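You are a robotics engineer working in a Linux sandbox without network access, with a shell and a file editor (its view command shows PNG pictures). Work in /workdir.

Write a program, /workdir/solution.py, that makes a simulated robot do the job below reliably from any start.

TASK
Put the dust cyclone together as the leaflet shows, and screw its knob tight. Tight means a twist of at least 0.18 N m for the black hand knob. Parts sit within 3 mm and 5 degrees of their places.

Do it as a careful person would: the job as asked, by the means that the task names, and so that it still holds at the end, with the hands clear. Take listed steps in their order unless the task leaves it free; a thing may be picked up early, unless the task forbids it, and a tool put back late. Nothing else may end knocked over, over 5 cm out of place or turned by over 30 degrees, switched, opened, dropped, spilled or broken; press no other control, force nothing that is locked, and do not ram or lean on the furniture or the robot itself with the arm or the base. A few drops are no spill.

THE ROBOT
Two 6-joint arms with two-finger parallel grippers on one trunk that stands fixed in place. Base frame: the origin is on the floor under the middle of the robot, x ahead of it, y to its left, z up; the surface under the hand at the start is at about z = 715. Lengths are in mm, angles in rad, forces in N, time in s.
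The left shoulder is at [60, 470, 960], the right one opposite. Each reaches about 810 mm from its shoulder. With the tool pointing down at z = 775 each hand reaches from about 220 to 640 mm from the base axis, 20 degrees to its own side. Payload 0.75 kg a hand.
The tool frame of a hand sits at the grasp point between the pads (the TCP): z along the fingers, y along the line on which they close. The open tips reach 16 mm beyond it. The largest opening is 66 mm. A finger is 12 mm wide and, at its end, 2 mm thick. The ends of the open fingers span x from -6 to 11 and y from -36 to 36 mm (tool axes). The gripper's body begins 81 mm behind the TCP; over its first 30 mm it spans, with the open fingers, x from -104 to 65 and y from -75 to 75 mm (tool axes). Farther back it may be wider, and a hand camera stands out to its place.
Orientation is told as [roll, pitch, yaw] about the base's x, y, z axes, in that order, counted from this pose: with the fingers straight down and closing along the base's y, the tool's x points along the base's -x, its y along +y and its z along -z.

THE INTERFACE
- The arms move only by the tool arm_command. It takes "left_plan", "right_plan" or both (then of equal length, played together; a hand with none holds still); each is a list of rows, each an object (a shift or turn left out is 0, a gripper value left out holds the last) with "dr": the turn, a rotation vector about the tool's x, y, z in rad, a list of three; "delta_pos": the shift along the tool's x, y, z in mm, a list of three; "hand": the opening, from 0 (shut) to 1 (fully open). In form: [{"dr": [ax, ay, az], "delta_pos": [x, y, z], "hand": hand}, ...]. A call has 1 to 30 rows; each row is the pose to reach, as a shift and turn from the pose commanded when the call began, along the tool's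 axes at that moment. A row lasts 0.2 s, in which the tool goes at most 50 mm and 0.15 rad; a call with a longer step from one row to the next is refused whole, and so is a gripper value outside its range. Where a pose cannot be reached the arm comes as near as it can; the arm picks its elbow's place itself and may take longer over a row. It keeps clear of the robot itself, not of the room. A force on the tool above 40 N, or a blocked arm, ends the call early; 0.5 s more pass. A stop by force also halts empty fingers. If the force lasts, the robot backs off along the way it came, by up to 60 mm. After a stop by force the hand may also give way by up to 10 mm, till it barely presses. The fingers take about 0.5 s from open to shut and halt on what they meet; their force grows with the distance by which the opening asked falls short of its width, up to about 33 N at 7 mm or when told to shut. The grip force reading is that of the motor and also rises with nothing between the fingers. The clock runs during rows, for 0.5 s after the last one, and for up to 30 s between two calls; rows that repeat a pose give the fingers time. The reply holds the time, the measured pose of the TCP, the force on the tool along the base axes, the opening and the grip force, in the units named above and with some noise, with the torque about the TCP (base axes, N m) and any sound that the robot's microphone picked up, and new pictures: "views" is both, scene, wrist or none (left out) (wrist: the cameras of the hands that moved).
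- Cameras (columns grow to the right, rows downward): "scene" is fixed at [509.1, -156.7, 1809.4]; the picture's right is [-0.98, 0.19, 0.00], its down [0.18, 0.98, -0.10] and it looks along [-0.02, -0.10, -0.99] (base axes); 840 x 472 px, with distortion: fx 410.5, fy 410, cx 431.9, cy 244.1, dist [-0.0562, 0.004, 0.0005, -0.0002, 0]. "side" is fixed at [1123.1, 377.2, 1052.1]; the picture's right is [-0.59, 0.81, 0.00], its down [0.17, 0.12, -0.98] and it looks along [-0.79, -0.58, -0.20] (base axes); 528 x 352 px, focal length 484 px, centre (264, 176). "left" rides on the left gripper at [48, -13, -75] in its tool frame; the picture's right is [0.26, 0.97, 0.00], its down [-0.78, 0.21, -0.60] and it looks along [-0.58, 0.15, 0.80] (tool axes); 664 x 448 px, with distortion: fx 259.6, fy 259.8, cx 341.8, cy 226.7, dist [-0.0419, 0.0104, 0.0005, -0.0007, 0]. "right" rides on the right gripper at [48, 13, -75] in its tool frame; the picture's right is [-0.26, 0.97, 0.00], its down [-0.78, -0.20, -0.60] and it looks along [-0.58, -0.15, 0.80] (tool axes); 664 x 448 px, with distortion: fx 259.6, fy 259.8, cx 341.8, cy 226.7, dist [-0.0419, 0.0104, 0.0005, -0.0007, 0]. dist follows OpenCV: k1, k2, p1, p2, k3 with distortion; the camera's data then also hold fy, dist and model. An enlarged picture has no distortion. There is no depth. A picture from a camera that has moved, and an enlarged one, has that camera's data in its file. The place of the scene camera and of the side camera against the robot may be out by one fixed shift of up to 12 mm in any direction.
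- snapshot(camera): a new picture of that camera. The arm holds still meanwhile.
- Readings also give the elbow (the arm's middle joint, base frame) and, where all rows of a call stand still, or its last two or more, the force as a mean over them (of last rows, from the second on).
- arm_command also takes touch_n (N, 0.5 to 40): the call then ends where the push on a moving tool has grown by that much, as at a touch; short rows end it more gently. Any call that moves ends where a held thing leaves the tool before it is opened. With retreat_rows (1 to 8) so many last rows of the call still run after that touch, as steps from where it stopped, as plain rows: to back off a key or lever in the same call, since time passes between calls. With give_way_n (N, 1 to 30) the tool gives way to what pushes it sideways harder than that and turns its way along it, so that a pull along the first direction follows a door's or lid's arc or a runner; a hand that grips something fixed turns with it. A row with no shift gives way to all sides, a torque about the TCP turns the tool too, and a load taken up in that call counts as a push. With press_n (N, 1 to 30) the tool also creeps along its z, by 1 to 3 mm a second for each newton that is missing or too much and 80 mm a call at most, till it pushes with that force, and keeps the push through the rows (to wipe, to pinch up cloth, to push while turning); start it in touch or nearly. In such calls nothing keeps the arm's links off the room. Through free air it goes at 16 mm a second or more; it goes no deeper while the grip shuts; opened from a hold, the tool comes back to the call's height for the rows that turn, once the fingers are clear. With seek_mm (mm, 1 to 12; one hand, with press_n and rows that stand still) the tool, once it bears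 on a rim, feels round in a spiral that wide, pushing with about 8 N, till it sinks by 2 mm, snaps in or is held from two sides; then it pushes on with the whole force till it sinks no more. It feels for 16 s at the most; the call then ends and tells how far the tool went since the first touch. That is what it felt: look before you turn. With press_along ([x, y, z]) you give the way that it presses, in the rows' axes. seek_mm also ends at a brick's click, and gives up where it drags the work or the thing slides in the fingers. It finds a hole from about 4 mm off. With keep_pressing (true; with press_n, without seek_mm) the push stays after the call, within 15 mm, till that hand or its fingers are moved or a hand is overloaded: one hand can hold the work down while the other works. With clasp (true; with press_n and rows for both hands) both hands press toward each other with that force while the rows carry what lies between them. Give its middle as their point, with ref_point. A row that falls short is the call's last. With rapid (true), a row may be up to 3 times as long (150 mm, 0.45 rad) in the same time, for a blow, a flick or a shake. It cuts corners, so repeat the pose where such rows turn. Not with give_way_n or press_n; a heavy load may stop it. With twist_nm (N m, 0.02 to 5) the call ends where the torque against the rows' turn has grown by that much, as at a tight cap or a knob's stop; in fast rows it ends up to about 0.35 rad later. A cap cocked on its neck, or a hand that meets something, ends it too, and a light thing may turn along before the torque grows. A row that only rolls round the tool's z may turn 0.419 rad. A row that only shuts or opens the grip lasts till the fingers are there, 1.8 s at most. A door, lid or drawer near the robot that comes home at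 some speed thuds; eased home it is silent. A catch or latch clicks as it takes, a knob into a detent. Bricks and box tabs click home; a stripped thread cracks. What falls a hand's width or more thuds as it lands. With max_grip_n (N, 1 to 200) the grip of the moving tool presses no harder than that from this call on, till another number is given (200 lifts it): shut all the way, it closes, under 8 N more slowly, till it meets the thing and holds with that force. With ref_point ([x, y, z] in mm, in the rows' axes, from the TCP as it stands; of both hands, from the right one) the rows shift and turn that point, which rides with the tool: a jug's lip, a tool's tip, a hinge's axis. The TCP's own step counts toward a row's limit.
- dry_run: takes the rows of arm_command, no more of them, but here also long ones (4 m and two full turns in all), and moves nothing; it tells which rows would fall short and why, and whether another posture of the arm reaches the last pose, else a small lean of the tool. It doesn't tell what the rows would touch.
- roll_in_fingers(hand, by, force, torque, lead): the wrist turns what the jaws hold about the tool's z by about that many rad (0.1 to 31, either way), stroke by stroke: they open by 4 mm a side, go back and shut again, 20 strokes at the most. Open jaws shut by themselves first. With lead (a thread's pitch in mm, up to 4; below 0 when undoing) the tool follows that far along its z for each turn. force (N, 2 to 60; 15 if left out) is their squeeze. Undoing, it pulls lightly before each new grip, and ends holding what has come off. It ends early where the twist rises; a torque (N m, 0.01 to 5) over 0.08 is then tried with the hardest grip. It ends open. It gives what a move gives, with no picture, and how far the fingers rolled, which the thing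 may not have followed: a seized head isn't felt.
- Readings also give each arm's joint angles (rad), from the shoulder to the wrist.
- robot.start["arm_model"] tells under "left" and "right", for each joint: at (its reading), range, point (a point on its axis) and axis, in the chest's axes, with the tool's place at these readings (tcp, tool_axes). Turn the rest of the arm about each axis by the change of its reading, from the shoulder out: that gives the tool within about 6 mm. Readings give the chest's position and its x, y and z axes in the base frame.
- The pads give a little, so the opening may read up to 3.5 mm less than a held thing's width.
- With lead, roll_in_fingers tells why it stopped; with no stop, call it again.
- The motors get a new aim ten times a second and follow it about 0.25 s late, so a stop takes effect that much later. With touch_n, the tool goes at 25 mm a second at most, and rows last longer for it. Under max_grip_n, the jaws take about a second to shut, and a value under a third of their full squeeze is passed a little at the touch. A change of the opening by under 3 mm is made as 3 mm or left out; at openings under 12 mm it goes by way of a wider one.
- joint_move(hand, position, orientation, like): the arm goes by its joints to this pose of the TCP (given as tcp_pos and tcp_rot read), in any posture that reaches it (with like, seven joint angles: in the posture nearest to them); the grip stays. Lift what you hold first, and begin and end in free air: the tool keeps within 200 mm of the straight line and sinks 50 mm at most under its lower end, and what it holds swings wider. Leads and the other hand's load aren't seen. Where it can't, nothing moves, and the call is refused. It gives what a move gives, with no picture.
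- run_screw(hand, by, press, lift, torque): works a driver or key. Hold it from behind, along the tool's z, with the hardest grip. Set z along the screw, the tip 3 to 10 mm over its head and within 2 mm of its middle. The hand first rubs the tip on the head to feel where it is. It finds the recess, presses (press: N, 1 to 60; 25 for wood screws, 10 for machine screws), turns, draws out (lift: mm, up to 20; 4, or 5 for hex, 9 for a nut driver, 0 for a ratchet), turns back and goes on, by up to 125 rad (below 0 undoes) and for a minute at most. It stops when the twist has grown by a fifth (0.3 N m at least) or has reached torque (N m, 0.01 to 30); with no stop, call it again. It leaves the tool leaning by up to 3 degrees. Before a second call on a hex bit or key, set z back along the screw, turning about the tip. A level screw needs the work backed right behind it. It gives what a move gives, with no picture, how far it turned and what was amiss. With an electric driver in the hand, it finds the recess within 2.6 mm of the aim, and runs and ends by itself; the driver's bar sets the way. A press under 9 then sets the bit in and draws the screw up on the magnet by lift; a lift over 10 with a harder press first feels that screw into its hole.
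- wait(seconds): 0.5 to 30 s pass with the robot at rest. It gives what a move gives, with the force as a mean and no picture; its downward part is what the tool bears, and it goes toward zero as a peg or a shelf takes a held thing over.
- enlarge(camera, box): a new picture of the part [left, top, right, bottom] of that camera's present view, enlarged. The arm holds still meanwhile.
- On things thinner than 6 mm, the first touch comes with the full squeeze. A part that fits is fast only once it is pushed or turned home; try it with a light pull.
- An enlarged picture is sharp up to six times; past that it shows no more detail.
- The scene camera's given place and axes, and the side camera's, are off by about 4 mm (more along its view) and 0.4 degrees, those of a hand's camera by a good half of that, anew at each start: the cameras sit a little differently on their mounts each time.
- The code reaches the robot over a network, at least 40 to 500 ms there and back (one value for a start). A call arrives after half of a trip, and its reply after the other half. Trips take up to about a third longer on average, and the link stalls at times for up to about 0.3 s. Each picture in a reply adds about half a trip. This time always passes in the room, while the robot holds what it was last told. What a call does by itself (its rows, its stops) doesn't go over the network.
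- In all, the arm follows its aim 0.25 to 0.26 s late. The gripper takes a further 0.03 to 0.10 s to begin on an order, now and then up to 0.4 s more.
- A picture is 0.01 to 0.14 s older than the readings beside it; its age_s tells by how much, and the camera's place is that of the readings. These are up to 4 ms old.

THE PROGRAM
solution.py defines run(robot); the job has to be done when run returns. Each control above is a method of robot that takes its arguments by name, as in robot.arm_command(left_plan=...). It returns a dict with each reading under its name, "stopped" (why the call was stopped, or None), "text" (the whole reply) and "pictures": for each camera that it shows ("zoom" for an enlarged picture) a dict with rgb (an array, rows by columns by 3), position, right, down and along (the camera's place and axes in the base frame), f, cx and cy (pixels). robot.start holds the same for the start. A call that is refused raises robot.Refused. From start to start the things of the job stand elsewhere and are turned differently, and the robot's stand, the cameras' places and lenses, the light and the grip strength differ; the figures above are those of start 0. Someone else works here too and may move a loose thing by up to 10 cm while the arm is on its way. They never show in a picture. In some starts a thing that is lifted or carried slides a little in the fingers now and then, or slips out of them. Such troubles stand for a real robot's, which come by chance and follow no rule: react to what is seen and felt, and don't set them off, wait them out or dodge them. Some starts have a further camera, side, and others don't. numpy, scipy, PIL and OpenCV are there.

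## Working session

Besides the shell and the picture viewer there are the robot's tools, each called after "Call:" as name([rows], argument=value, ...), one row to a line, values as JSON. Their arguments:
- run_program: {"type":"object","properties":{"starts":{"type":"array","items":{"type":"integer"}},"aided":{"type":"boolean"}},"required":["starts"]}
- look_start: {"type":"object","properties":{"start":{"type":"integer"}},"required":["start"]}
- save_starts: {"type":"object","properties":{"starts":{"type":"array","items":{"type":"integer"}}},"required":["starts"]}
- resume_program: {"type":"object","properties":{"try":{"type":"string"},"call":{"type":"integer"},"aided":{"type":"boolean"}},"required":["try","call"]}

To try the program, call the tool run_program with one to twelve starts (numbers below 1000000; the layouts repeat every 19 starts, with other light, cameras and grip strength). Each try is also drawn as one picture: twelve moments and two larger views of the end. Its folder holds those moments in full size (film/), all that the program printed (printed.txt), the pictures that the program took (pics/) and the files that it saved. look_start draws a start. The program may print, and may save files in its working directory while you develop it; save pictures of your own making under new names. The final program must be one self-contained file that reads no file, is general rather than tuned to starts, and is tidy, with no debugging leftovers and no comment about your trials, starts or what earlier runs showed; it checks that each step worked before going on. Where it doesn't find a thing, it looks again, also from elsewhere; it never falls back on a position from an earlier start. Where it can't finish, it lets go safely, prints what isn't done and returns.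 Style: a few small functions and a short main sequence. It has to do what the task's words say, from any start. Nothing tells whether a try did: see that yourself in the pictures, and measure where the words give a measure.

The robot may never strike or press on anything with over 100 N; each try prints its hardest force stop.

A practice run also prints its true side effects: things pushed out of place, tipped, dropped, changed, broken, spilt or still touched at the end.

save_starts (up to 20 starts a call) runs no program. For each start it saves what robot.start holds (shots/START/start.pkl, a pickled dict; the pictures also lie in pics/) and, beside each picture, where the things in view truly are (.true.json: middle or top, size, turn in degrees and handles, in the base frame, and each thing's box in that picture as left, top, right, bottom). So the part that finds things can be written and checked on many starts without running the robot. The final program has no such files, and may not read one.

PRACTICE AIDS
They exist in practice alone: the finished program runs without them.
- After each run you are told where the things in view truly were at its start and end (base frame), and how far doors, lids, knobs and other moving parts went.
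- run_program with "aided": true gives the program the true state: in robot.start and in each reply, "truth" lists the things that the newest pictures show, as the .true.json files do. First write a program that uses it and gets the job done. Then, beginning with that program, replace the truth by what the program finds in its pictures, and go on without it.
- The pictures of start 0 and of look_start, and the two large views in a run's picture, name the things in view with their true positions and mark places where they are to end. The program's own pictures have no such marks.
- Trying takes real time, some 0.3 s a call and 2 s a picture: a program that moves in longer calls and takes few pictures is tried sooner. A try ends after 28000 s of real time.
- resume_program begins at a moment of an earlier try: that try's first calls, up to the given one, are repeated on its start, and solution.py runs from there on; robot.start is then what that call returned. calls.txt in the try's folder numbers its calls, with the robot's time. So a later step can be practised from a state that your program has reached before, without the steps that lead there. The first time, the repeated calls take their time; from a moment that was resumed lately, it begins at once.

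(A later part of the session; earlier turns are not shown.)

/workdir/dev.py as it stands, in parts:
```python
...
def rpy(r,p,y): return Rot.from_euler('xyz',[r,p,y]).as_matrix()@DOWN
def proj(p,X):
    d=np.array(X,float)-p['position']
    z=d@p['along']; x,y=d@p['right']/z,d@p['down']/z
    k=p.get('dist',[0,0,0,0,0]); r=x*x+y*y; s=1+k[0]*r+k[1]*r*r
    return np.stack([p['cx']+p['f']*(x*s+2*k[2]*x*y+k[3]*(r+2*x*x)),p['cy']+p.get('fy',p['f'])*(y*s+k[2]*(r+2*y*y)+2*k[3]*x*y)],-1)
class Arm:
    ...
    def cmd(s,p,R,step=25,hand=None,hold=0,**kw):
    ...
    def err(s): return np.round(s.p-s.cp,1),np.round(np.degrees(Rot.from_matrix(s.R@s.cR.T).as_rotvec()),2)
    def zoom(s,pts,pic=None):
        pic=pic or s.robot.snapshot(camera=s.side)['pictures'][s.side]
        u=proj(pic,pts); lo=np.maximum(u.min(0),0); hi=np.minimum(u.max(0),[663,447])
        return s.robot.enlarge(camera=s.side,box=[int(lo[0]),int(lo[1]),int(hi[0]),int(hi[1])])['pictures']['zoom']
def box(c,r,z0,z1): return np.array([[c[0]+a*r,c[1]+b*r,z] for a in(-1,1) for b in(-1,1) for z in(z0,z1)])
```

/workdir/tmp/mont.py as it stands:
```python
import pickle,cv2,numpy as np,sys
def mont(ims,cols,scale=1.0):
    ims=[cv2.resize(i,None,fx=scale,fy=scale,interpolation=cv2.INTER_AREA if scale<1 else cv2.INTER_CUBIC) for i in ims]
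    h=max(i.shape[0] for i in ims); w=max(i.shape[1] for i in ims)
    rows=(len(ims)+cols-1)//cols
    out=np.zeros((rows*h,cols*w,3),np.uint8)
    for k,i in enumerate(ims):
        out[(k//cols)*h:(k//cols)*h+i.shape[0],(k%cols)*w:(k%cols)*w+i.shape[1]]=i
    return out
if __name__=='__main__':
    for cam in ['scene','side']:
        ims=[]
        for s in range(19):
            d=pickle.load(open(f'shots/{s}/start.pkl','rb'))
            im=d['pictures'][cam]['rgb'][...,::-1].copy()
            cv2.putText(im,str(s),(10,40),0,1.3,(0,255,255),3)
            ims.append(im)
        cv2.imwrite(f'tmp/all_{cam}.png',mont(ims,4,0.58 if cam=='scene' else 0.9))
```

```bash
cd /workdir; cat runs/003_start0/printed.txt | cut -c1-200 | head -75
```

```text
/workdir/runs/003_start0 ['.link', 'solution.py', 'printed.txt', 'pics']
clock: 4.2
left_tcp_pos: [403.4, 32.7, 949.8]
left_tcp_rot: [0.009, 0.005, 0.005]
left_wrist_force: [-7.5, 11.2, -2.8]
left_torque: [-0.03, -0.08, -0.09]
left_width: 65.9
left_finger_force: 0.2
left_joint angles: [0.906, 0.815, 0.0, 0.667, 0.0, 1.67, 0.909]
left_elbow: [220.1, 265.9, 1122.9]
right_tcp_pos: [330.2, -329.0, 1057.6]
right_tcp_rot: [0.007, 0.009, 0.298]
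right_wrist_force: [4.7, 3.5, 2.3]
right_torque: [-0.06, 0.06, -0.06]
right_width: 65.9
right_finger_force: 0.1
right_joint angles: [0.475, -0.175, 0.0, 1.773, 0.009, 1.55, 0.176]
right_elbow: [65.9, -466.8, 1266.0]
left joints allow a turn about the tool's z of: [3.84, -2.094]
chest position: [-0.1, 0.0, 960.2]
chest axes: [[1.0, 0.0, 0.0], [0.0, 1.0, 0.0], [0.0, 0.0, 1.0]]
a [403.4  32.7 949.8] (array([ 3.4,  2.7, -0.2]), array([0.51, 0.29, 0.29])) [-7.5, 11.2, -2.8] [-0.03, -0.08, -0.09] 4.2 None
wait [403.6  31.9 949.4] (array([ 3.6,  1.9, -0.6]), array([0.4 , 0.29, 0.29])) [-7.8, 10.4, -3.0] [-0.01, -0.1, -0.05] 7.2 None
[10, 0, 0] [409.2  27.2 949.5] (array([-0.8, -2.8, -0.5]), array([0.23, 0.  , 0.11])) [1.9, -4.1, 1.1] [0.05, 0.07, 0.12] 8.6 None
[0, 0, 0] [405.1  31.  937.5] (array([  5.1,   1. , -12.5]), array([0.97, 0.57, 0.17])) [11.2, -12.3, 1.1] [0.0, 0.03, -0.08] 9.8 None
[-10, 0, 0] [393.8  30.2 938.5] (array([  3.8,   0.2, -11.5]), array([ 0.97,  0.52, -0.  ])) [11.2, -13.7, 0.4] [0.05, 0.07, -0.1] 11.0 None
[0, 0, 0] [396.4  28.2 951. ] (array([-3.6, -1.8,  1. ]), array([ 0.17, -0.11, -0.06])) [-9.4, 11.4, -3.3] [-0.1, -0.03, 0.07] 12.2 None
[0, 10, 0] [398.6  37.5 938.9] (array([ -1.4,  -2.5, -11.1]), array([ 1.09,  0.57, -0.01])) [10.1, -13.2, 0.8] [0.07, 0.02, 0.1] 13.4 None
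[0, 0, 0] [402.9  32.4 951.2] (array([2.9, 2.4, 1.2]), array([ 0.17, -0.06,  0.  ])) [-9.2, 11.6, -3.4] [-0.01, -0.06, -0.11] 14.6 None
[0, -10, 0] [402.9  22.2 951.3] (array([2.9, 2.2, 1.3]), array([0.29, 0.  , 0.  ])) [-9.0, 12.1, -2.8] [0.03, -0.08, -0.07] 15.8 None
[0, 0, 0] [398.9  26.8 938.9] (array([ -1.1,  -3.2, -11.1]), array([ 1.09,  0.57, -0.01])) [10.8, -12.9, 1.6] [0.03, 0.0, 0.11] 16.9 None
[0, 0, 30] [398.3  27.7 980.7] (array([-1.7, -2.3,  0.7]), array([ 0.23, -0.06, -0.11])) [-8.9, 11.1, -3.6] [-0.03, -0.05, 0.09] 18.3 None
[0, 0, 0] [398.4  28.  938.6] (array([ -1.6,  -2. , -11.4]), array([ 1.09,  0.57, -0.01])) [10.3, -14.6, 1.6] [0.07, 0.0, 0.05] 19.8 None
[0, 0, -30] [398.7  28.1 909.8] (array([ -1.3,  -1.9, -10.2]), array([ 0.97,  0.63, -0.01])) [9.9, -13.0, -0.5] [0.12, 0.05, 0.07] 21.2 None
[0, 0, 0] [398.3  28.8 939.1] (array([ -1.7,  -1.2, -10.9]), array([ 1.09,  0.57, -0.01])) [-3.2, 2.7, -2.5] [-0.06, -0.08, 0.08] 22.6 None
[0.1, 0, 0] [402.7  24.2 950.3] (array([2.7, 2.5, 0.7]), array([-1.55, -0.11, -0.12])) [-0.8, 1.8, 0.5] [0.01, 0.11, -0.07] 24.0 None
[0, 0, 0] [399.9  29.3 939.6] (array([ -0.1,  -0.7, -10.4]), array([-0.12,  0.4 ,  0.29])) [9.2, -12.1, 1.7] [0.02, -0.04, 0.1] 25.2 None
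[-0.1, 0, 0] [400.6  38.6 938.9] (array([  0.6,   0.3, -10.7]), array([-0.4 ,  0.8 ,  0.12])) [9.3, -10.7, 1.0] [0.11, 0.01, 0.05] 26.5 None
[0, 0, 0] [401.4  33.3 950.5] (array([1.4, 3.3, 0.5]), array([-1.38,  0.17,  0.12])) [-8.4, 10.0, -2.4] [0.01, -0.01, -0.1] 27.7 None
[0, 0.1, 0] [408.5  31.5 952.1] (array([0.1, 1.5, 0.2]), array([-1.2 , -0.23,  0.46])) [-8.3, 10.0, -2.5] [0.02, -0.04, 0.09] 28.9 None
[0, 0, 0] [403.2  31.8 939.5] (array([  3.2,   1.8, -10.5]), array([-0.69,  1.09,  0.12])) [10.0, -11.7, 0.5] [-0.03, 0.02, -0.1] 30.0 None
[0, -0.1, 0] [393.5  31.6 937.1] (array([  1.7,   1.6, -10.1]), array([-0.4 ,  0.74,  0.08])) [8.1, -11.3, 1.1] [-0.01, 0.02, -0.08] 31.3 None
[0, 0, 0] [399.5  32.4 949.6] (array([-0.5,  2.4, -0.4]), array([-1.09, -0.46,  0.17])) [-9.0, 10.7, -2.8] [0.0, -0.06, 0.12] 32.5 None
[0, 0, -0.5] [400.4  40.5 938.6] (array([ -2.5,  -0.8, -11.4]), array([-0.41,  0.68,  0.12])) [8.4, -12.7, 0.9] [0.1, 0.15, 0.05] 34.3 None
[0, 0, -1] [408.8  48.7 937.9] (array([ -2. ,  -1.1, -12.1]), array([-0.34,  0.74,  0.06])) [7.9, -9.1, 0.6] [0.02, 0.12, 0.09] 36.0 None
[0, 0, -1.5] [419.   54.  947.2] (array([-2.8,  0.6, -2.8]), array([-1.11,  0.21, -0.06])) [-4.2, 4.2, -0.5] [0.09, 0.07, 0.08] 37.8 None
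[0, 0, 0] [403.2  34.6 950.2] (array([3.2, 4.6, 0.2]), array([-1.2 ,  0.  , -0.29])) [-7.8, 10.7, -2.8] [-0.01, -0.06, -0.06] 41.2 None
[0, 0, 0.5] [405.2  23.5 950.5] (array([2.3, 4.8, 0.5]), array([-1.05, -0.11, -0.05])) [-8.0, 12.2, -3.0] [-0.05, -0.04, -0.13] 43.1 None
0 1 [ -0.9   1.1 -12.2] [-0.29  0.57  0.12] [3.1, -5.6, -2.1] [0.909, 0.792, 0.0, 0.747, 0.012, 1.606, 0.909]
0 2 [ -1.1   1.3 -11.4] [-0.23  0.57  0.12] [-3.3, 3.4, -3.0] [0.909, 0.792, 0.0, 0.745, 0.012, 1.609, 0.909]
0 3 [-0.5  0.7 -8.1] [-0.4   0.52  0.  ] [-3.9, 4.2, -3.2] [0.909, 0.792, 0.0, 0.735, 0.012, 1.616, 0.909]
0 4 [ 0.   1.2 -7.5] [-0.4   0.52  0.  ] [-5.4, 5.4, -3.5] [0.908, 0.792, 0.0, 0.733, 0.012, 1.616, 0.908]
0 5 [ 2.5  0.9 -2.3] [-0.86  0.06 -0.11] [-7.5, 8.9, -2.4] [0.904, 0.792, 0.0, 0.717, 0.012, 1.621, 0.902]
0 6 [ 3.4  1.4 -2.4] [-0.86  0.06  0.  ] [-6.1, 9.1, -2.3] [0.902, 0.792, 0.0, 0.716, 0.012, 1.621, 0.901]
0 7 [ 5.1  0.9 -0.2] [-1.2  -0.06 -0.06] [-9.8, 11.4, -2.9] [0.901, 0.794, 0.0, 0.703, 0.012, 1.627, 0.899]
0 8 [5.7 0.5 0.3] [-1.2  -0.06 -0.06] [-10.5, 11.3, -3.1] [0.901, 0.799, 0.0, 0.695, 0.012, 1.632, 0.899]
0 7 [5.8 0.5 0.3] [-1.2  -0.06 -0.06] [-1.6, 2.3, 0.6] [0.901, 0.799, 0.0, 0.695, 0.012, 1.632, 0.899]
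0 6 [ 5.9  0.3 -0.7] [-1.2  -0.06 -0.06] [4.5, -5.2, 2.9] [0.901, 0.799, 0.0, 0.696, 0.012, 1.628, 0.899]
0 5 [ 5.7  0.8 -2.6] [-1.09  0.   -0.06] [4.7, -8.1, 1.5] [0.901, 0.799, 0.0, 0.703, 0.012, 1.625, 0.899]
0 4 [ 5.7  0.9 -2.7] [-1.09  0.   -0.06] [3.0, -5.9, 1.4] [0.901, 0.799, 0.0, 0.703, 0.012, 1.625, 0.899]
0 3 [ 5.   1.4 -4.8] [-0.92  0.12 -0.11] [7.6, -8.7, 2.2] [0.901, 0.799, 0.0, 0.71, 0.012, 1.621, 0.899]
0 2 [ 4.5  2.4 -8.8] [-0.63  0.4  -0.11] [9.5, -11.5, 2.9] [0.901, 0.799, 0.0, 0.723, 0.012, 1.616, 0.899]
0 1 [  3.8   2.8 -10.3] [-0.4   0.52  0.  ] [10.5, -13.0, 1.2] [0.901, 0.799, 0.0, 0.73, 0.012, 1.614, 0.899]
0 0 [  3.3   3.4 -11.6] [-0.4   0.52  0.  ] [12.1, -12.5, 1.1] [0.901, 0.796, 0.0, 0.74, 0.012, 1.607, 0.899]
1 1 [  2.9   3.8 -12. ] [-0.4   0.52  0.  ] [11.3, -13.9, 1.3] [0.901, 0.791, 0.0, 0.749, 0.012, 1.602, 0.899]
1 2 [  2.1   4.6 -12.2] [-0.4   0.52  0.  ] [8.7, -10.5, 1.6] [0.901, 0.784, 0.0, 0.764, 0.012, 1.595, 0.899]
1 3 [  1.8   5.1 -11.3] [-0.4   0.52  0.  ] [10.9, -13.0, 1.2] [0.901, 0.78, 0.0, 0.766, 0.012, 1.595, 0.899]
1 4 [  1.1   6.2 -10.9] [-0.4   0.52  0.  ] [10.5, -13.7, 1.2] [0.901, 0.773, 0.0, 0.78, 0.012, 1.59, 0.899]
1 5 [  0.8   6.6 -10.8] [-0.4   0.52  0.  ] [10.6, -12.6, 2.1] [0.901, 0.77, 0.0, 0.784, 0.012, 1.588, 0.899]
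1 6 [  0.7   6.7 -11.9] [-0.4   0.63  0.  ] [10.2, -13.3, 0.9] [0.901, 0.768, 0.0, 0.791, 0.012, 1.585, 0.899]
1 7 [ -0.4   7.7 -11.5] [-0.4   0.52  0.  ] [10.5, -12.7, 1.5] [0.901, 0.761, 0.0, 0.803, 0.012, 1.578, 0.899]
1 8 [ -0.8   8.5 -12.5] [-0.4   0.52  0.  ] [6.8, -9.0, -1.1] [0.901, 0.754, 0.0, 0.819, 0.012, 1.571, 0.899]
1 7 [ -1.5   9.4 -12.1] [-0.17  0.69  0.  ] [-1.1, 0.0, -4.0] [0.901, 0.754, 0.0, 0.817, 0.012, 1.574, 0.899]
1 6 [-0.7  8.5 -8.4] [-0.52  0.52  0.  ] [-1.8, 3.3, -3.0] [0.901, 0.754, 0.0, 0.806, 0.012, 1.581, 0.899]
1 5 [-0.6  8.2 -7.9] [-0.63  0.4   0.  ] [-4.3, 4.7, -2.9] [0.901, 0.754, 0.0, 0.805, 0.012, 1.581, 0.899]
```

View /workdir/runs/003_start0/film.png

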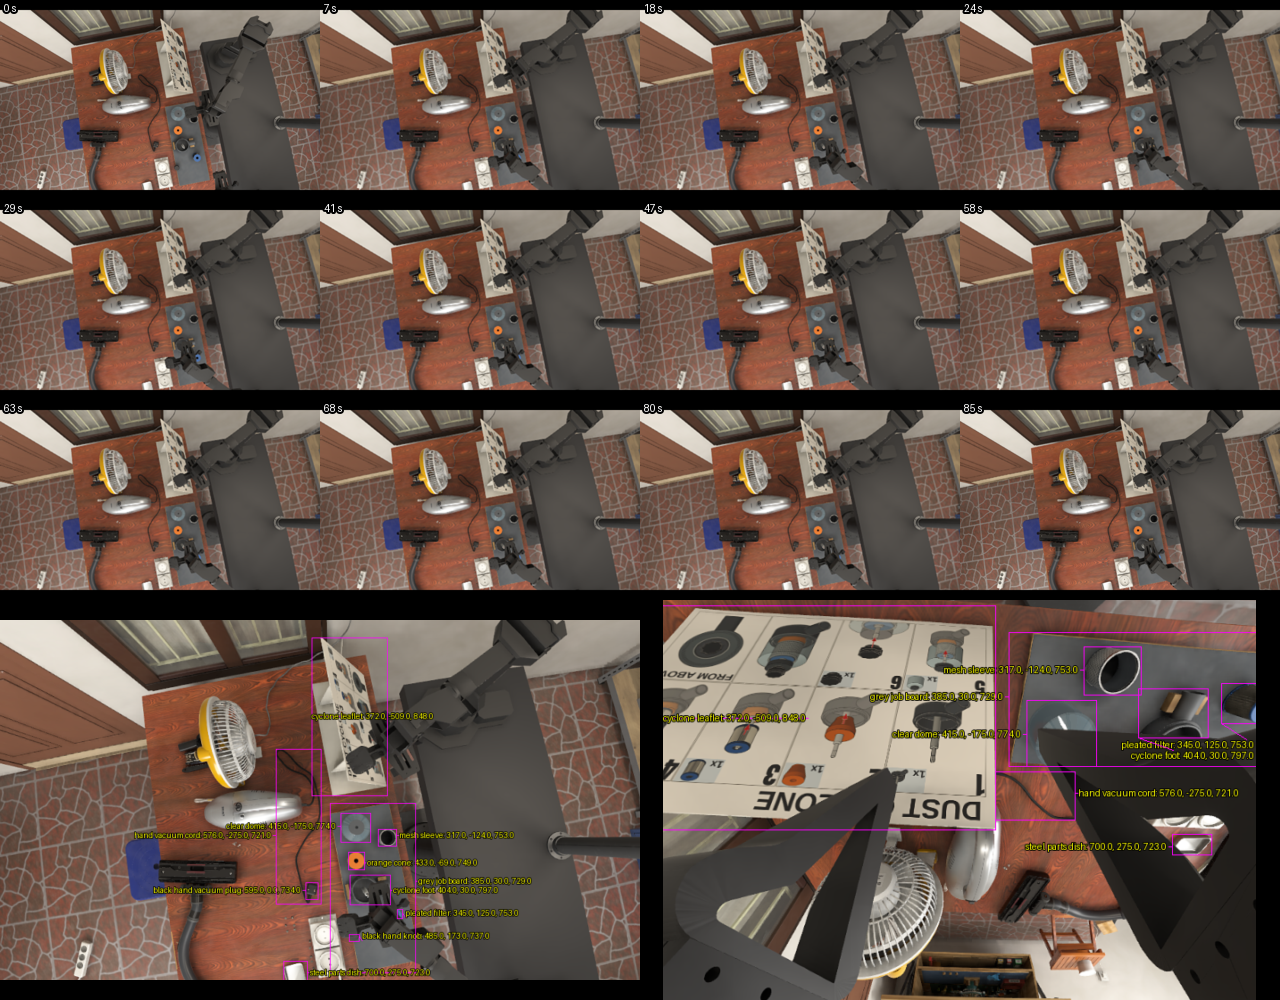

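```bash
cd /workdir; cat > tmp/a.py <<'E'
import sys; sys.path[:0]=['tmp','.']
from mont import *; from dev import *
log=pickle.load(open('runs/003_start0/log.pkl','rb'))
cv2.imwrite('tmp/a.png',mont([log[i][k]['rgb'][...,::-1] for k in('pic','z') for i in (0,12,24)],3,0.95))
st=pickle.load(open('shots/0/start.pkl','rb')); M=st['arm_model']['left']
def fk(M,q):
    R=np.eye(3); t=np.zeros(3); ax=[];pt=[]
    for j in (0,1,3,4,5,6):
        a=np.array(M['axis'][j]); a/=np.linalg.norm(a); p=np.array(M['point'][j])
        ax.append(R@a); pt.append(R@p+t)
        Q=Rot.from_rotvec(a*(q[j]-M['at'][j])).as_matrix()
        t=t+R@(p-Q@p); R=R@Q
    p=R@M['tcp']+t
    J=np.array([np.r_[np.cross(a,p-c),a] for a,c in zip(ax,pt)]).T
    return p+[0,0,960],R@np.array(M['tool_axes']).T,J
np.set_printoptions(suppress=True,linewidth=200,precision=2)
for e in log:
    q=e['r']['left_joint angles']; p,R,J=fk(M,q)
    pr=np.array(e['r']['left_tcp_pos']); Rr=rpy(*e['r']['left_tcp_rot'])
    lag=np.linalg.solve(J,np.r_[e['cp']-pr,Rot.from_matrix(e['cR']@Rr.T).as_rotvec()])
    tau=J.T@np.r_[e['r']['left_wrist_force'],np.array(e['r']['left_torque'])*1000]/1000
    c=e['z']; Rc=np.array([c['right'],c['down'],c['along']]).T
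    print(e['tag'].ljust(14),p-pr,'lag',lag*1000,'tau',tau, Rr.T@(c['position']-pr))
E
python3 tmp/a.py
```

```text
a              [-0.29 -0.25 -0.43] lag [  7.23 -14.24  25.86   1.62 -21.79   2.4 ] tau [-0.47  1.63  3.09 -0.24  2.61 -0.09] [ 48.24 -13.09 -74.38]
wait           [-0.02 -0.06 -0.17] lag [  7.06 -17.35  30.38   0.38 -21.63   2.11] tau [-0.11  1.74  3.06 -0.12  2.52 -0.05] [ 48.54 -12.74 -74.75]
[10, 0, 0]     [-0.11  0.08 -0.11] lag [ -5.05 -20.14  36.55   2.47 -19.57  -6.68] tau [ 0.47 -0.58 -0.94  0.21 -0.79  0.12] [ 48.03 -12.71 -74.25]
[0, 0, 0]      [-0.14 -0.28  0.62] lag [  7.33 -39.17  31.59   2.69 -11.97   4.64] tau [-0.6  -0.96 -3.25 -0.21 -3.29 -0.08] [ 48.59 -12.89 -74.75]
[-10, 0, 0]    [ 0.08 -0.23  0.06] lag [  4.56 -34.96  26.25   3.18 -10.27   4.79] tau [-0.25 -0.52 -3.36 -0.1  -3.45 -0.1 ] [ 48.97 -12.43 -74.78]
[0, 0, 0]      [-0.3  -0.25 -0.12] lag [-8.34  2.93 -2.1   3.4  -2.02 -7.06] tau [0.25 1.87 3.47 0.15 2.85 0.07] [ 48.04 -12.42 -74.53]
[0, 10, 0]     [-0.05 -0.05  0.31] lag [ -6.15 -30.58  19.11   3.69  -9.68  -5.94] tau [ 0.   -0.72 -3.36  0.   -3.25  0.1 ] [ 48.65 -12.48 -74.67]
[0, 0, 0]      [-0.23 -0.23  0.19] lag [ 5.82 -2.45  8.56  2.67 -7.85  6.07] tau [ 0.16  1.97  3.54 -0.01  2.91 -0.11] [ 48.43 -13.18 -74.89]
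[0, -10, 0]    [ 0.37  0.02 -0.25] lag [  5.37  -9.25  21.98   3.1  -16.68   5.87] tau [-0.05  1.69  3.16 -0.11  2.98 -0.07] [ 48.6  -12.83 -74.67]
[0, 0, 0]      [ 0.7   0.23 -0.21] lag [ -6.29 -38.63  35.19   3.49 -17.75  -5.88] tau [-0.51 -1.23 -3.43 -0.17 -3.33  0.11] [ 48.44 -12.19 -74.26]
[0, 0, 30]     [0.61 0.22 0.72] lag [ -6.09 -16.29  33.47   3.32 -19.76  -3.27] tau [0.08 1.65 2.86 0.02 2.79 0.09] [ 48.3 -12.6 -74.9]
[0, 0, 0]      [ 0.21  0.32 -0.23] lag [ -5.71 -28.96  15.87   3.48  -8.09  -5.37] tau [ 0.34 -1.22 -3.63  0.09 -3.5   0.05] [ 48.45 -12.58 -74.97]
[0, 0, -30]    [-0.2   0.05 -0.42] lag [ -4.47 -30.29  22.34   1.5  -12.25  -4.4 ] tau [-0.04 -0.42 -3.16 -0.02 -3.14  0.07] [ 48.52 -12.74 -74.3 ]
[0, 0, 0]      [-0.15 -0.2   0.78] lag [ -5.   -23.98   8.16   3.51  -5.36  -4.67] tau [0.42 1.38 1.38 0.15 0.71 0.08] [ 48.56 -12.75 -76.37]
[0.1, 0, 0]    [-0.02 -0.39  0.36] lag [  11.36  103.27 -199.87  -16.15  119.77    4.  ] tau [-0.19 -0.19  0.18  0.01  0.46 -0.08] [ 48.22 -13.08 -74.75]
[0, 0, 0]      [ 0.18  0.23 -0.82] lag [  1.52  -3.62 -28.    -6.78  28.96  -3.59] tau [-0.04 -1.28 -3.35 -0.02 -3.04  0.1 ] [ 48.98 -11.8  -73.54]
[-0.1, 0, 0]   [0.27 0.42 0.19] lag [  6.84  -7.05 -23.72 -15.95  26.61   7.9 ] tau [-0.41 -0.75 -3.29 -0.08 -2.75  0.05] [ 48.58 -12.38 -74.93]
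[0, 0, 0]      [-0.07 -0.25  0.45] lag [ 11.95  31.65 -56.94 -17.39  42.08   9.78] tau [ 0.36  1.45  3.13  0.06  2.62 -0.1 ] [ 48.15 -12.92 -75.37]
[0, 0.1, 0]    [ 0.5   0.18 -0.51] lag [   5.6    57.36 -110.13   -9.29   71.42    2.25] tau [ 0.06  1.5   2.58 -0.09  2.55  0.09] [ 48.09 -12.45 -75.9 ]
[0, 0, 0]      [-0.11 -0.46 -0.67] lag [ 14.51  -3.77 -28.36 -22.3   29.45  12.08] tau [-0.27 -0.62 -3.03 -0.07 -3.08 -0.1 ] [ 49.23 -12.19 -73.64]
[0, -0.1, 0]   [0.23 0.12 0.83] lag [  9.61  -2.69 -28.28 -14.95  29.53   7.02] tau [ 0.3  -0.91 -3.29  0.01 -2.79 -0.08] [ 48.59 -12.11 -73.72]
[0, 0, 0]      [ 0.45 -0.24 -0.11] lag [  3.88  37.7  -70.83  -5.35  53.04   0.98] tau [0.18 1.66 3.42 0.05 2.76 0.12] [ 48.23 -13.09 -75.25]
[0, 0, -0.5]   [ 0.39  0.02 -0.39] lag [  0.62   3.31 -44.19 -13.77  39.06  -0.87] tau [ 0.67 -0.65 -3.13  0.33 -2.86  0.05] [ 48.45 -12.84 -75.11]
[0, 0, -1]     [ 0.04  0.03 -0.54] lag [  0.91  -2.04 -36.75 -13.64  35.05   0.49] tau [-0.24 -0.51 -2.52  0.04 -2.31  0.09] [ 48.11 -13.12 -74.93]
[0, 0, -1.5]   [ 0.05 -0.19 -0.33] lag [  2.41  27.43 -59.66 -15.48  44.31   3.81] tau [0.16 0.47 1.41 0.07 1.3  0.08] [ 47.7  -13.28 -74.85]
[0, 0, 0]      [-0.22 -0.23 -0.37] lag [ 14.52  30.23 -55.25 -13.4   41.15  19.4 ] tau [-0.21  1.64  3.24 -0.15  2.61 -0.06] [ 48.44 -13.01 -74.54]
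[0, 0, 0.5]    [ 0.18  0.16 -0.07] lag [ 11.92  43.5  -80.52  -9.83  52.54  12.24] tau [-0.51  1.77  3.23 -0.22  2.85 -0.13] [ 48.58 -12.56 -75.06]
```

View /workdir/tmp/a.png

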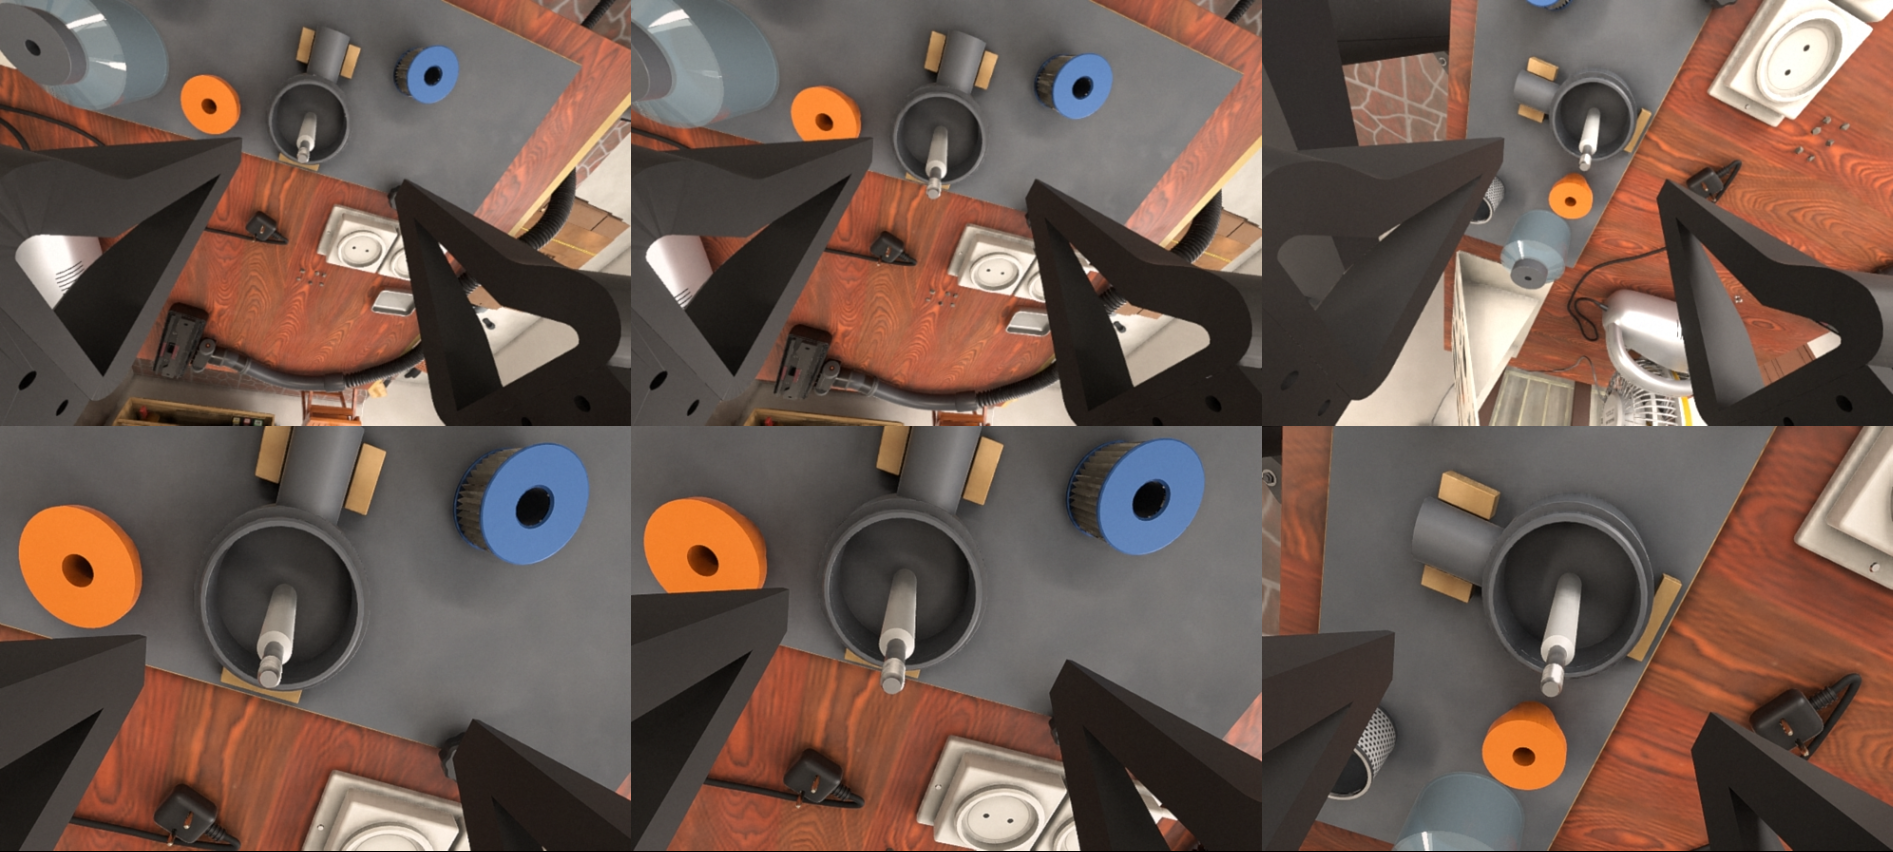

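```bash
cd /workdir; cat >> dev.py <<'E'
SH={'left':np.array([60,470,960.]),'right':np.array([60,-470,960.])}
CAM={'left':np.array([48,-13,-75.]),'right':np.array([48,13,-75.])}
def fk(M,q):
    R=np.eye(3); t=np.zeros(3); ax=[];pt=[]
    for j in (0,1,3,4,5,6):
        a=np.array(M['axis'][j]); a/=np.linalg.norm(a); p=np.array(M['point'][j])
        ax.append(R@a); pt.append(R@p+t)
        Q=Rot.from_rotvec(a*(q[j]-M['at'][j])).as_matrix()
        t=t+R@(p-Q@p); R=R@Q
    p=R@M['tcp']+t
    J=np.array([np.r_[np.cross(a,p-c),a] for a,c in zip(ax,pt)]).T
    return p+[0,0,960],R@np.array(M['tool_axes']).T,J
def viewpose(side,X,tilt,dist,dpsi=0):
    X=np.array(X,float); d=X-SH[side]; R=rpy(0,-np.radians(tilt),np.arctan2(d[1],d[0])+dpsi)
    los=np.array([-.24,-.07*np.sign(CAM[side][1]),.97])
    return X-R@(dist*los+CAM[side]),R
def reach(side,p,R): return np.linalg.norm(p-200*R[:,2]-SH[side])
np.set_printoptions(suppress=True,linewidth=200,precision=2)
E
cat > solution.py <<'E'
import sys,os,time; sys.path.insert(0,'/workdir')
from dev import *
def run(robot):
    A={s:Arm(robot,s) for s in('left','right')}
    T={t['name']:t for t in robot.start['truth']}
    log=[]
    home={'left':([300,330,1080],rpy(0,0,-0.5)),'right':([300,-330,1080],rpy(0,0,0.5))}
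    for s in A: A[s].cmd(*home[s])
    for s in A:
      a=A[s]
      for k in ['orange cone','pleated filter','mesh sleeve','clear dome','black hand knob','cyclone foot']:
        X=np.array(T[k]['centre']); r=T[k]['size'][0]/2; h=T[k]['size'][2]/2
        if k=='cyclone foot': X[0]+=19.5
        elif (X[1]>T['cyclone foot']['centre'][1])!=(s=='left'): continue
        for tilt,dist in ((5,270),(45,360)):
            p,R=viewpose(s,X,tilt,dist)
            if reach(s,p,R)>595 or reach(s,p,R)<200: print('skip',k,tilt,reach(s,p,R)); continue
            p[2]=max(p[2],950)
            a.cmd(p,R,hold=2)
            pic=robot.snapshot(camera=s)['pictures'][s]
            c=X+(a.R@[0,0,0]); 
            z=a.zoom(box(c,r+10,X[2]-h-5,X[2]+h+5),pic)
            log.append(dict(tag=(s,k,tilt),cp=a.cp,cR=a.cR,r={k:v for k,v in a.r.items() if k not in('pictures','truth')},pic=pic,z=z,T=T))
            print(s,k,tilt,a.p,a.err(),a.r['stopped'],a.r['text'].split('chest axes')[-1][60:])
      a.cmd(*home[s])
    for k in ['orange cone','pleated filter','mesh sleeve','clear dome','black hand knob','cyclone foot']:
        X=np.array(T[k]['centre']); u=proj(robot.start['pictures']['side'],X); w=30 if k!='cyclone foot' else 50
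        try: z=robot.enlarge(camera='side',box=[int(u[0]-w),int(u[1]-w),int(u[0]+w),int(u[1]+w)])['pictures']['zoom']
        except robot.Refused as e: print(e); continue
        log.append(dict(tag=('side',k,0),z=z,T=T))
    pickle.dump(log,open('log.pkl','wb'))
E
```

```text
(no output)
```

Call:
run_program(starts=[16,13], aided=true)

```text
start 16: the program ran to its end; ended at 48 s after 40 calls; force stops 0; side effects: none; picture: runs/004_start16/film.png
truly, at the start (base frame, mm): orange cone middle [498.0, 42.0, 749.0], turned -21.0 degrees; pleated filter middle [420.0, 126.0, 753.0], turned 144.0 degrees; mesh sleeve middle [369.0, -290.0, 753.0], turned 28.0 degrees; clear dome middle [498.0, -251.0, 774.0], turned 104.0 degrees; black hand knob middle [559.0, 155.0, 732.0], turned -90.0 degrees; cyclone foot middle [454.0, -70.0, 797.0], turned -90.0 degrees; grey job board middle [435.0, -70.0, 729.0], turned -90.0 degrees; cyclone leaflet middle [438.0, -570.0, 848.0], turned -91.0 degrees; black hand vacuum plug middle [645.0, -100.0, 734.0], turned -25.0 degrees; hand vacuum cord middle [626.0, -375.0, 721.0]
truly, at the end (base frame, mm): orange cone middle [498.0, 42.0, 749.0], turned -21.0 degrees; pleated filter middle [420.0, 126.0, 753.0], turned 144.0 degrees; mesh sleeve middle [369.0, -290.0, 753.0], turned 28.0 degrees; clear dome middle [498.0, -251.0, 774.0], turned 104.0 degrees; black hand knob middle [559.0, 155.0, 732.0], turned -90.0 degrees; cyclone leaflet middle [438.0, -570.0, 848.0], turned -91.0 degrees
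truly, parts that move: hand vacuum switch turns from -11 (shut) to 11 (open) degrees: -11 at the start, -11 to -11 on the way, -11 at the end; dust cup release button slides from 0 (shut) to 3 (open) mm: -0 at the start, -0 to -0 on the way, -0 at the end
left orange cone 5 [469.9  62.  950.5] (array([-0.4,  1.1,  0.5]), array([-0.15,  0.09,  0.32])) None 
left orange cone 45 [333.3 188.2 950.2] (array([1.9, 0.4, 0.2]), array([-0.27,  0.13,  0.17])) None 
left pleated filter 5 [389.1 144.  951. ] (array([-2.9, -0.6,  1. ]), array([-0.24,  0.17, -0.22])) None 
skip pleated filter 45 169.50928600581855
left black hand knob 5 [526.5 166.9 949.7] (array([-1.4, -0.7, -0.3]), array([-0.41,  0.41, -0.16])) None 
left black hand knob 45 [367.4 262.7 949.8] (array([ 1.8,  0. , -0.2]), array([-0.47,  0.32,  0.07])) None 
skip cyclone foot 5 667.3479373073915
left cyclone foot 45 [327.9 100.  965.4] (array([-1.5,  1.9,  1.7]), array([0.06, 0.05, 0.07])) None 
right mesh sleeve 5 [ 338.3 -302.3  954.9] (array([ 0.8, -0.8,  4.9]), array([ 0.48, -0.5 , -0.64])) None 
skip mesh sleeve 45 102.005931777132
right clear dome 5 [ 461.3 -259.2  958.8] (array([-4.5,  1.3,  0.1]), array([0.07, 0.5 , 0.67])) None 
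skip clear dome 45 176.80552289565392
right cyclone foot 5 [444.9 -90.1 983. ] (array([-0.8, -1.4,  1.3]), array([-0.13,  0.14, -0.62])) None 
right cyclone foot 45 [ 308.3 -217.1  964.3] (array([ 2.2, -2.2,  0.6]), array([ 0.01, -0.12, -0.47])) None

start 13: the program ran to its end; ended at 39 s after 37 calls; force stops 0; side effects: none; picture: runs/004_start13/film.png
truly, at the start (base frame, mm): orange cone middle [336.0, 244.0, 737.0], turned 176.0 degrees; pleated filter middle [428.0, 124.0, 753.0], turned 40.0 degrees; mesh sleeve middle [372.0, -170.0, 753.0], turned 67.0 degrees; clear dome middle [350.0, -286.0, 774.0], turned 143.0 degrees; black hand knob middle [418.0, 19.0, 737.0], turned -95.0 degrees; cyclone foot middle [354.0, -70.0, 797.0], turned -90.0 degrees; grey job board middle [335.0, -70.0, 729.0], turned -90.0 degrees; black hand vacuum plug middle [545.0, -100.0, 734.0], turned -25.0 degrees; steel parts dish middle [650.0, 175.0, 723.0], turned 94.0 degrees
truly, at the end (base frame, mm): orange cone middle [336.0, 244.0, 737.0], turned 176.0 degrees; pleated filter middle [428.0, 124.0, 753.0], turned 40.0 degrees; mesh sleeve middle [372.0, -170.0, 753.0], turned 67.0 degrees; clear dome middle [350.0, -286.0, 774.0], turned 143.0 degrees; black hand knob middle [418.0, 19.0, 737.0], turned -95.0 degrees; cyclone leaflet middle [332.0, -614.0, 848.0], turned -85.0 degrees; hand vacuum cord middle [526.0, -375.0, 721.0]; cyclone foot middle [354.0, -70.0, 797.0], turned -90.0 degrees; grey job board middle [335.0, -70.0, 729.0], turned -90.0 degrees
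truly, parts that move: dust cup release button slides from 0 (shut) to 3 (open) mm: -0 at the start, -0 to -0 on the way, -0 at the end; hand vacuum switch turns from -11 (shut) to 11 (open) degrees: -11 at the start, -11 to -11 on the way, -11 at the end
left orange cone 5 [309.1 260.  954.2] (array([ 2.4, -0.4,  4.2]), array([-0.79, -0.52,  0.5 ])) None 
skip orange cone 45 86.21782452129526
left pleated filter 5 [399.4 144.9 951.3] (array([-0.5,  2.6,  1.3]), array([-0.23,  0.08,  0.64])) None 
skip pleated filter 45 175.30227851356634
left black hand knob 5 [393.1  43.3 950.3] (array([0.3, 2.1, 0.3]), array([0.07, 0.21, 0.55])) None 
left black hand knob 45 [273.9 184.7 949.5] (array([ 2.9,  0.2, -0.5]), array([ 0.21, -0.04,  0.44])) None 
skip cyclone foot 5 615.0422842858679
left cyclone foot 45 [252.6 118.9 963.8] (array([0.6, 3.9, 0.1]), array([-0.14, -0.17,  0.36])) None 
right mesh sleeve 5 [ 342.  -191.6  950.4] (array([-2.1, -3. ,  0.4]), array([-0.12,  0.3 , -0.78])) None 
skip mesh sleeve 45 123.82845360874003
right clear dome 5 [ 318.4 -295.   957.3] (array([-0.6,  3.7, -1.4]), array([0.11, 0.15, 0.22])) None 
skip clear dome 45 124.2288322210246
right cyclone foot 5 [348.1 -94.6 982.3] (array([-0.4, -2.2,  0.6]), array([-0.01,  0.01, -0.58])) None 
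right cyclone foot 45 [ 230.  -237.2  964.9] (array([ 2.5, -0.8,  1.2]), array([-0.06, -0.41, -0.25])) None
```

```bash
cd /workdir; cat > tmp/a.py <<'E'
import sys; sys.path[:0]=['tmp','.']
from mont import *; from dev import *
for n,s in (('a',16),('b',13)):
    log=pickle.load(open(f'runs/004_start{s}/log.pkl','rb'))
    ims=[]
    for i,e in enumerate(log):
        im=e['z']['rgb'][...,::-1].copy(); cv2.putText(im,f"{i} {e['z']['f']:.0f}",(5,25),0,.8,(0,255,255),2); ims.append(im)
    cv2.imwrite(f'tmp/{n}.png',mont(ims,4,0.72))
E
python3 tmp/a.py
```

```text
(no output)
```

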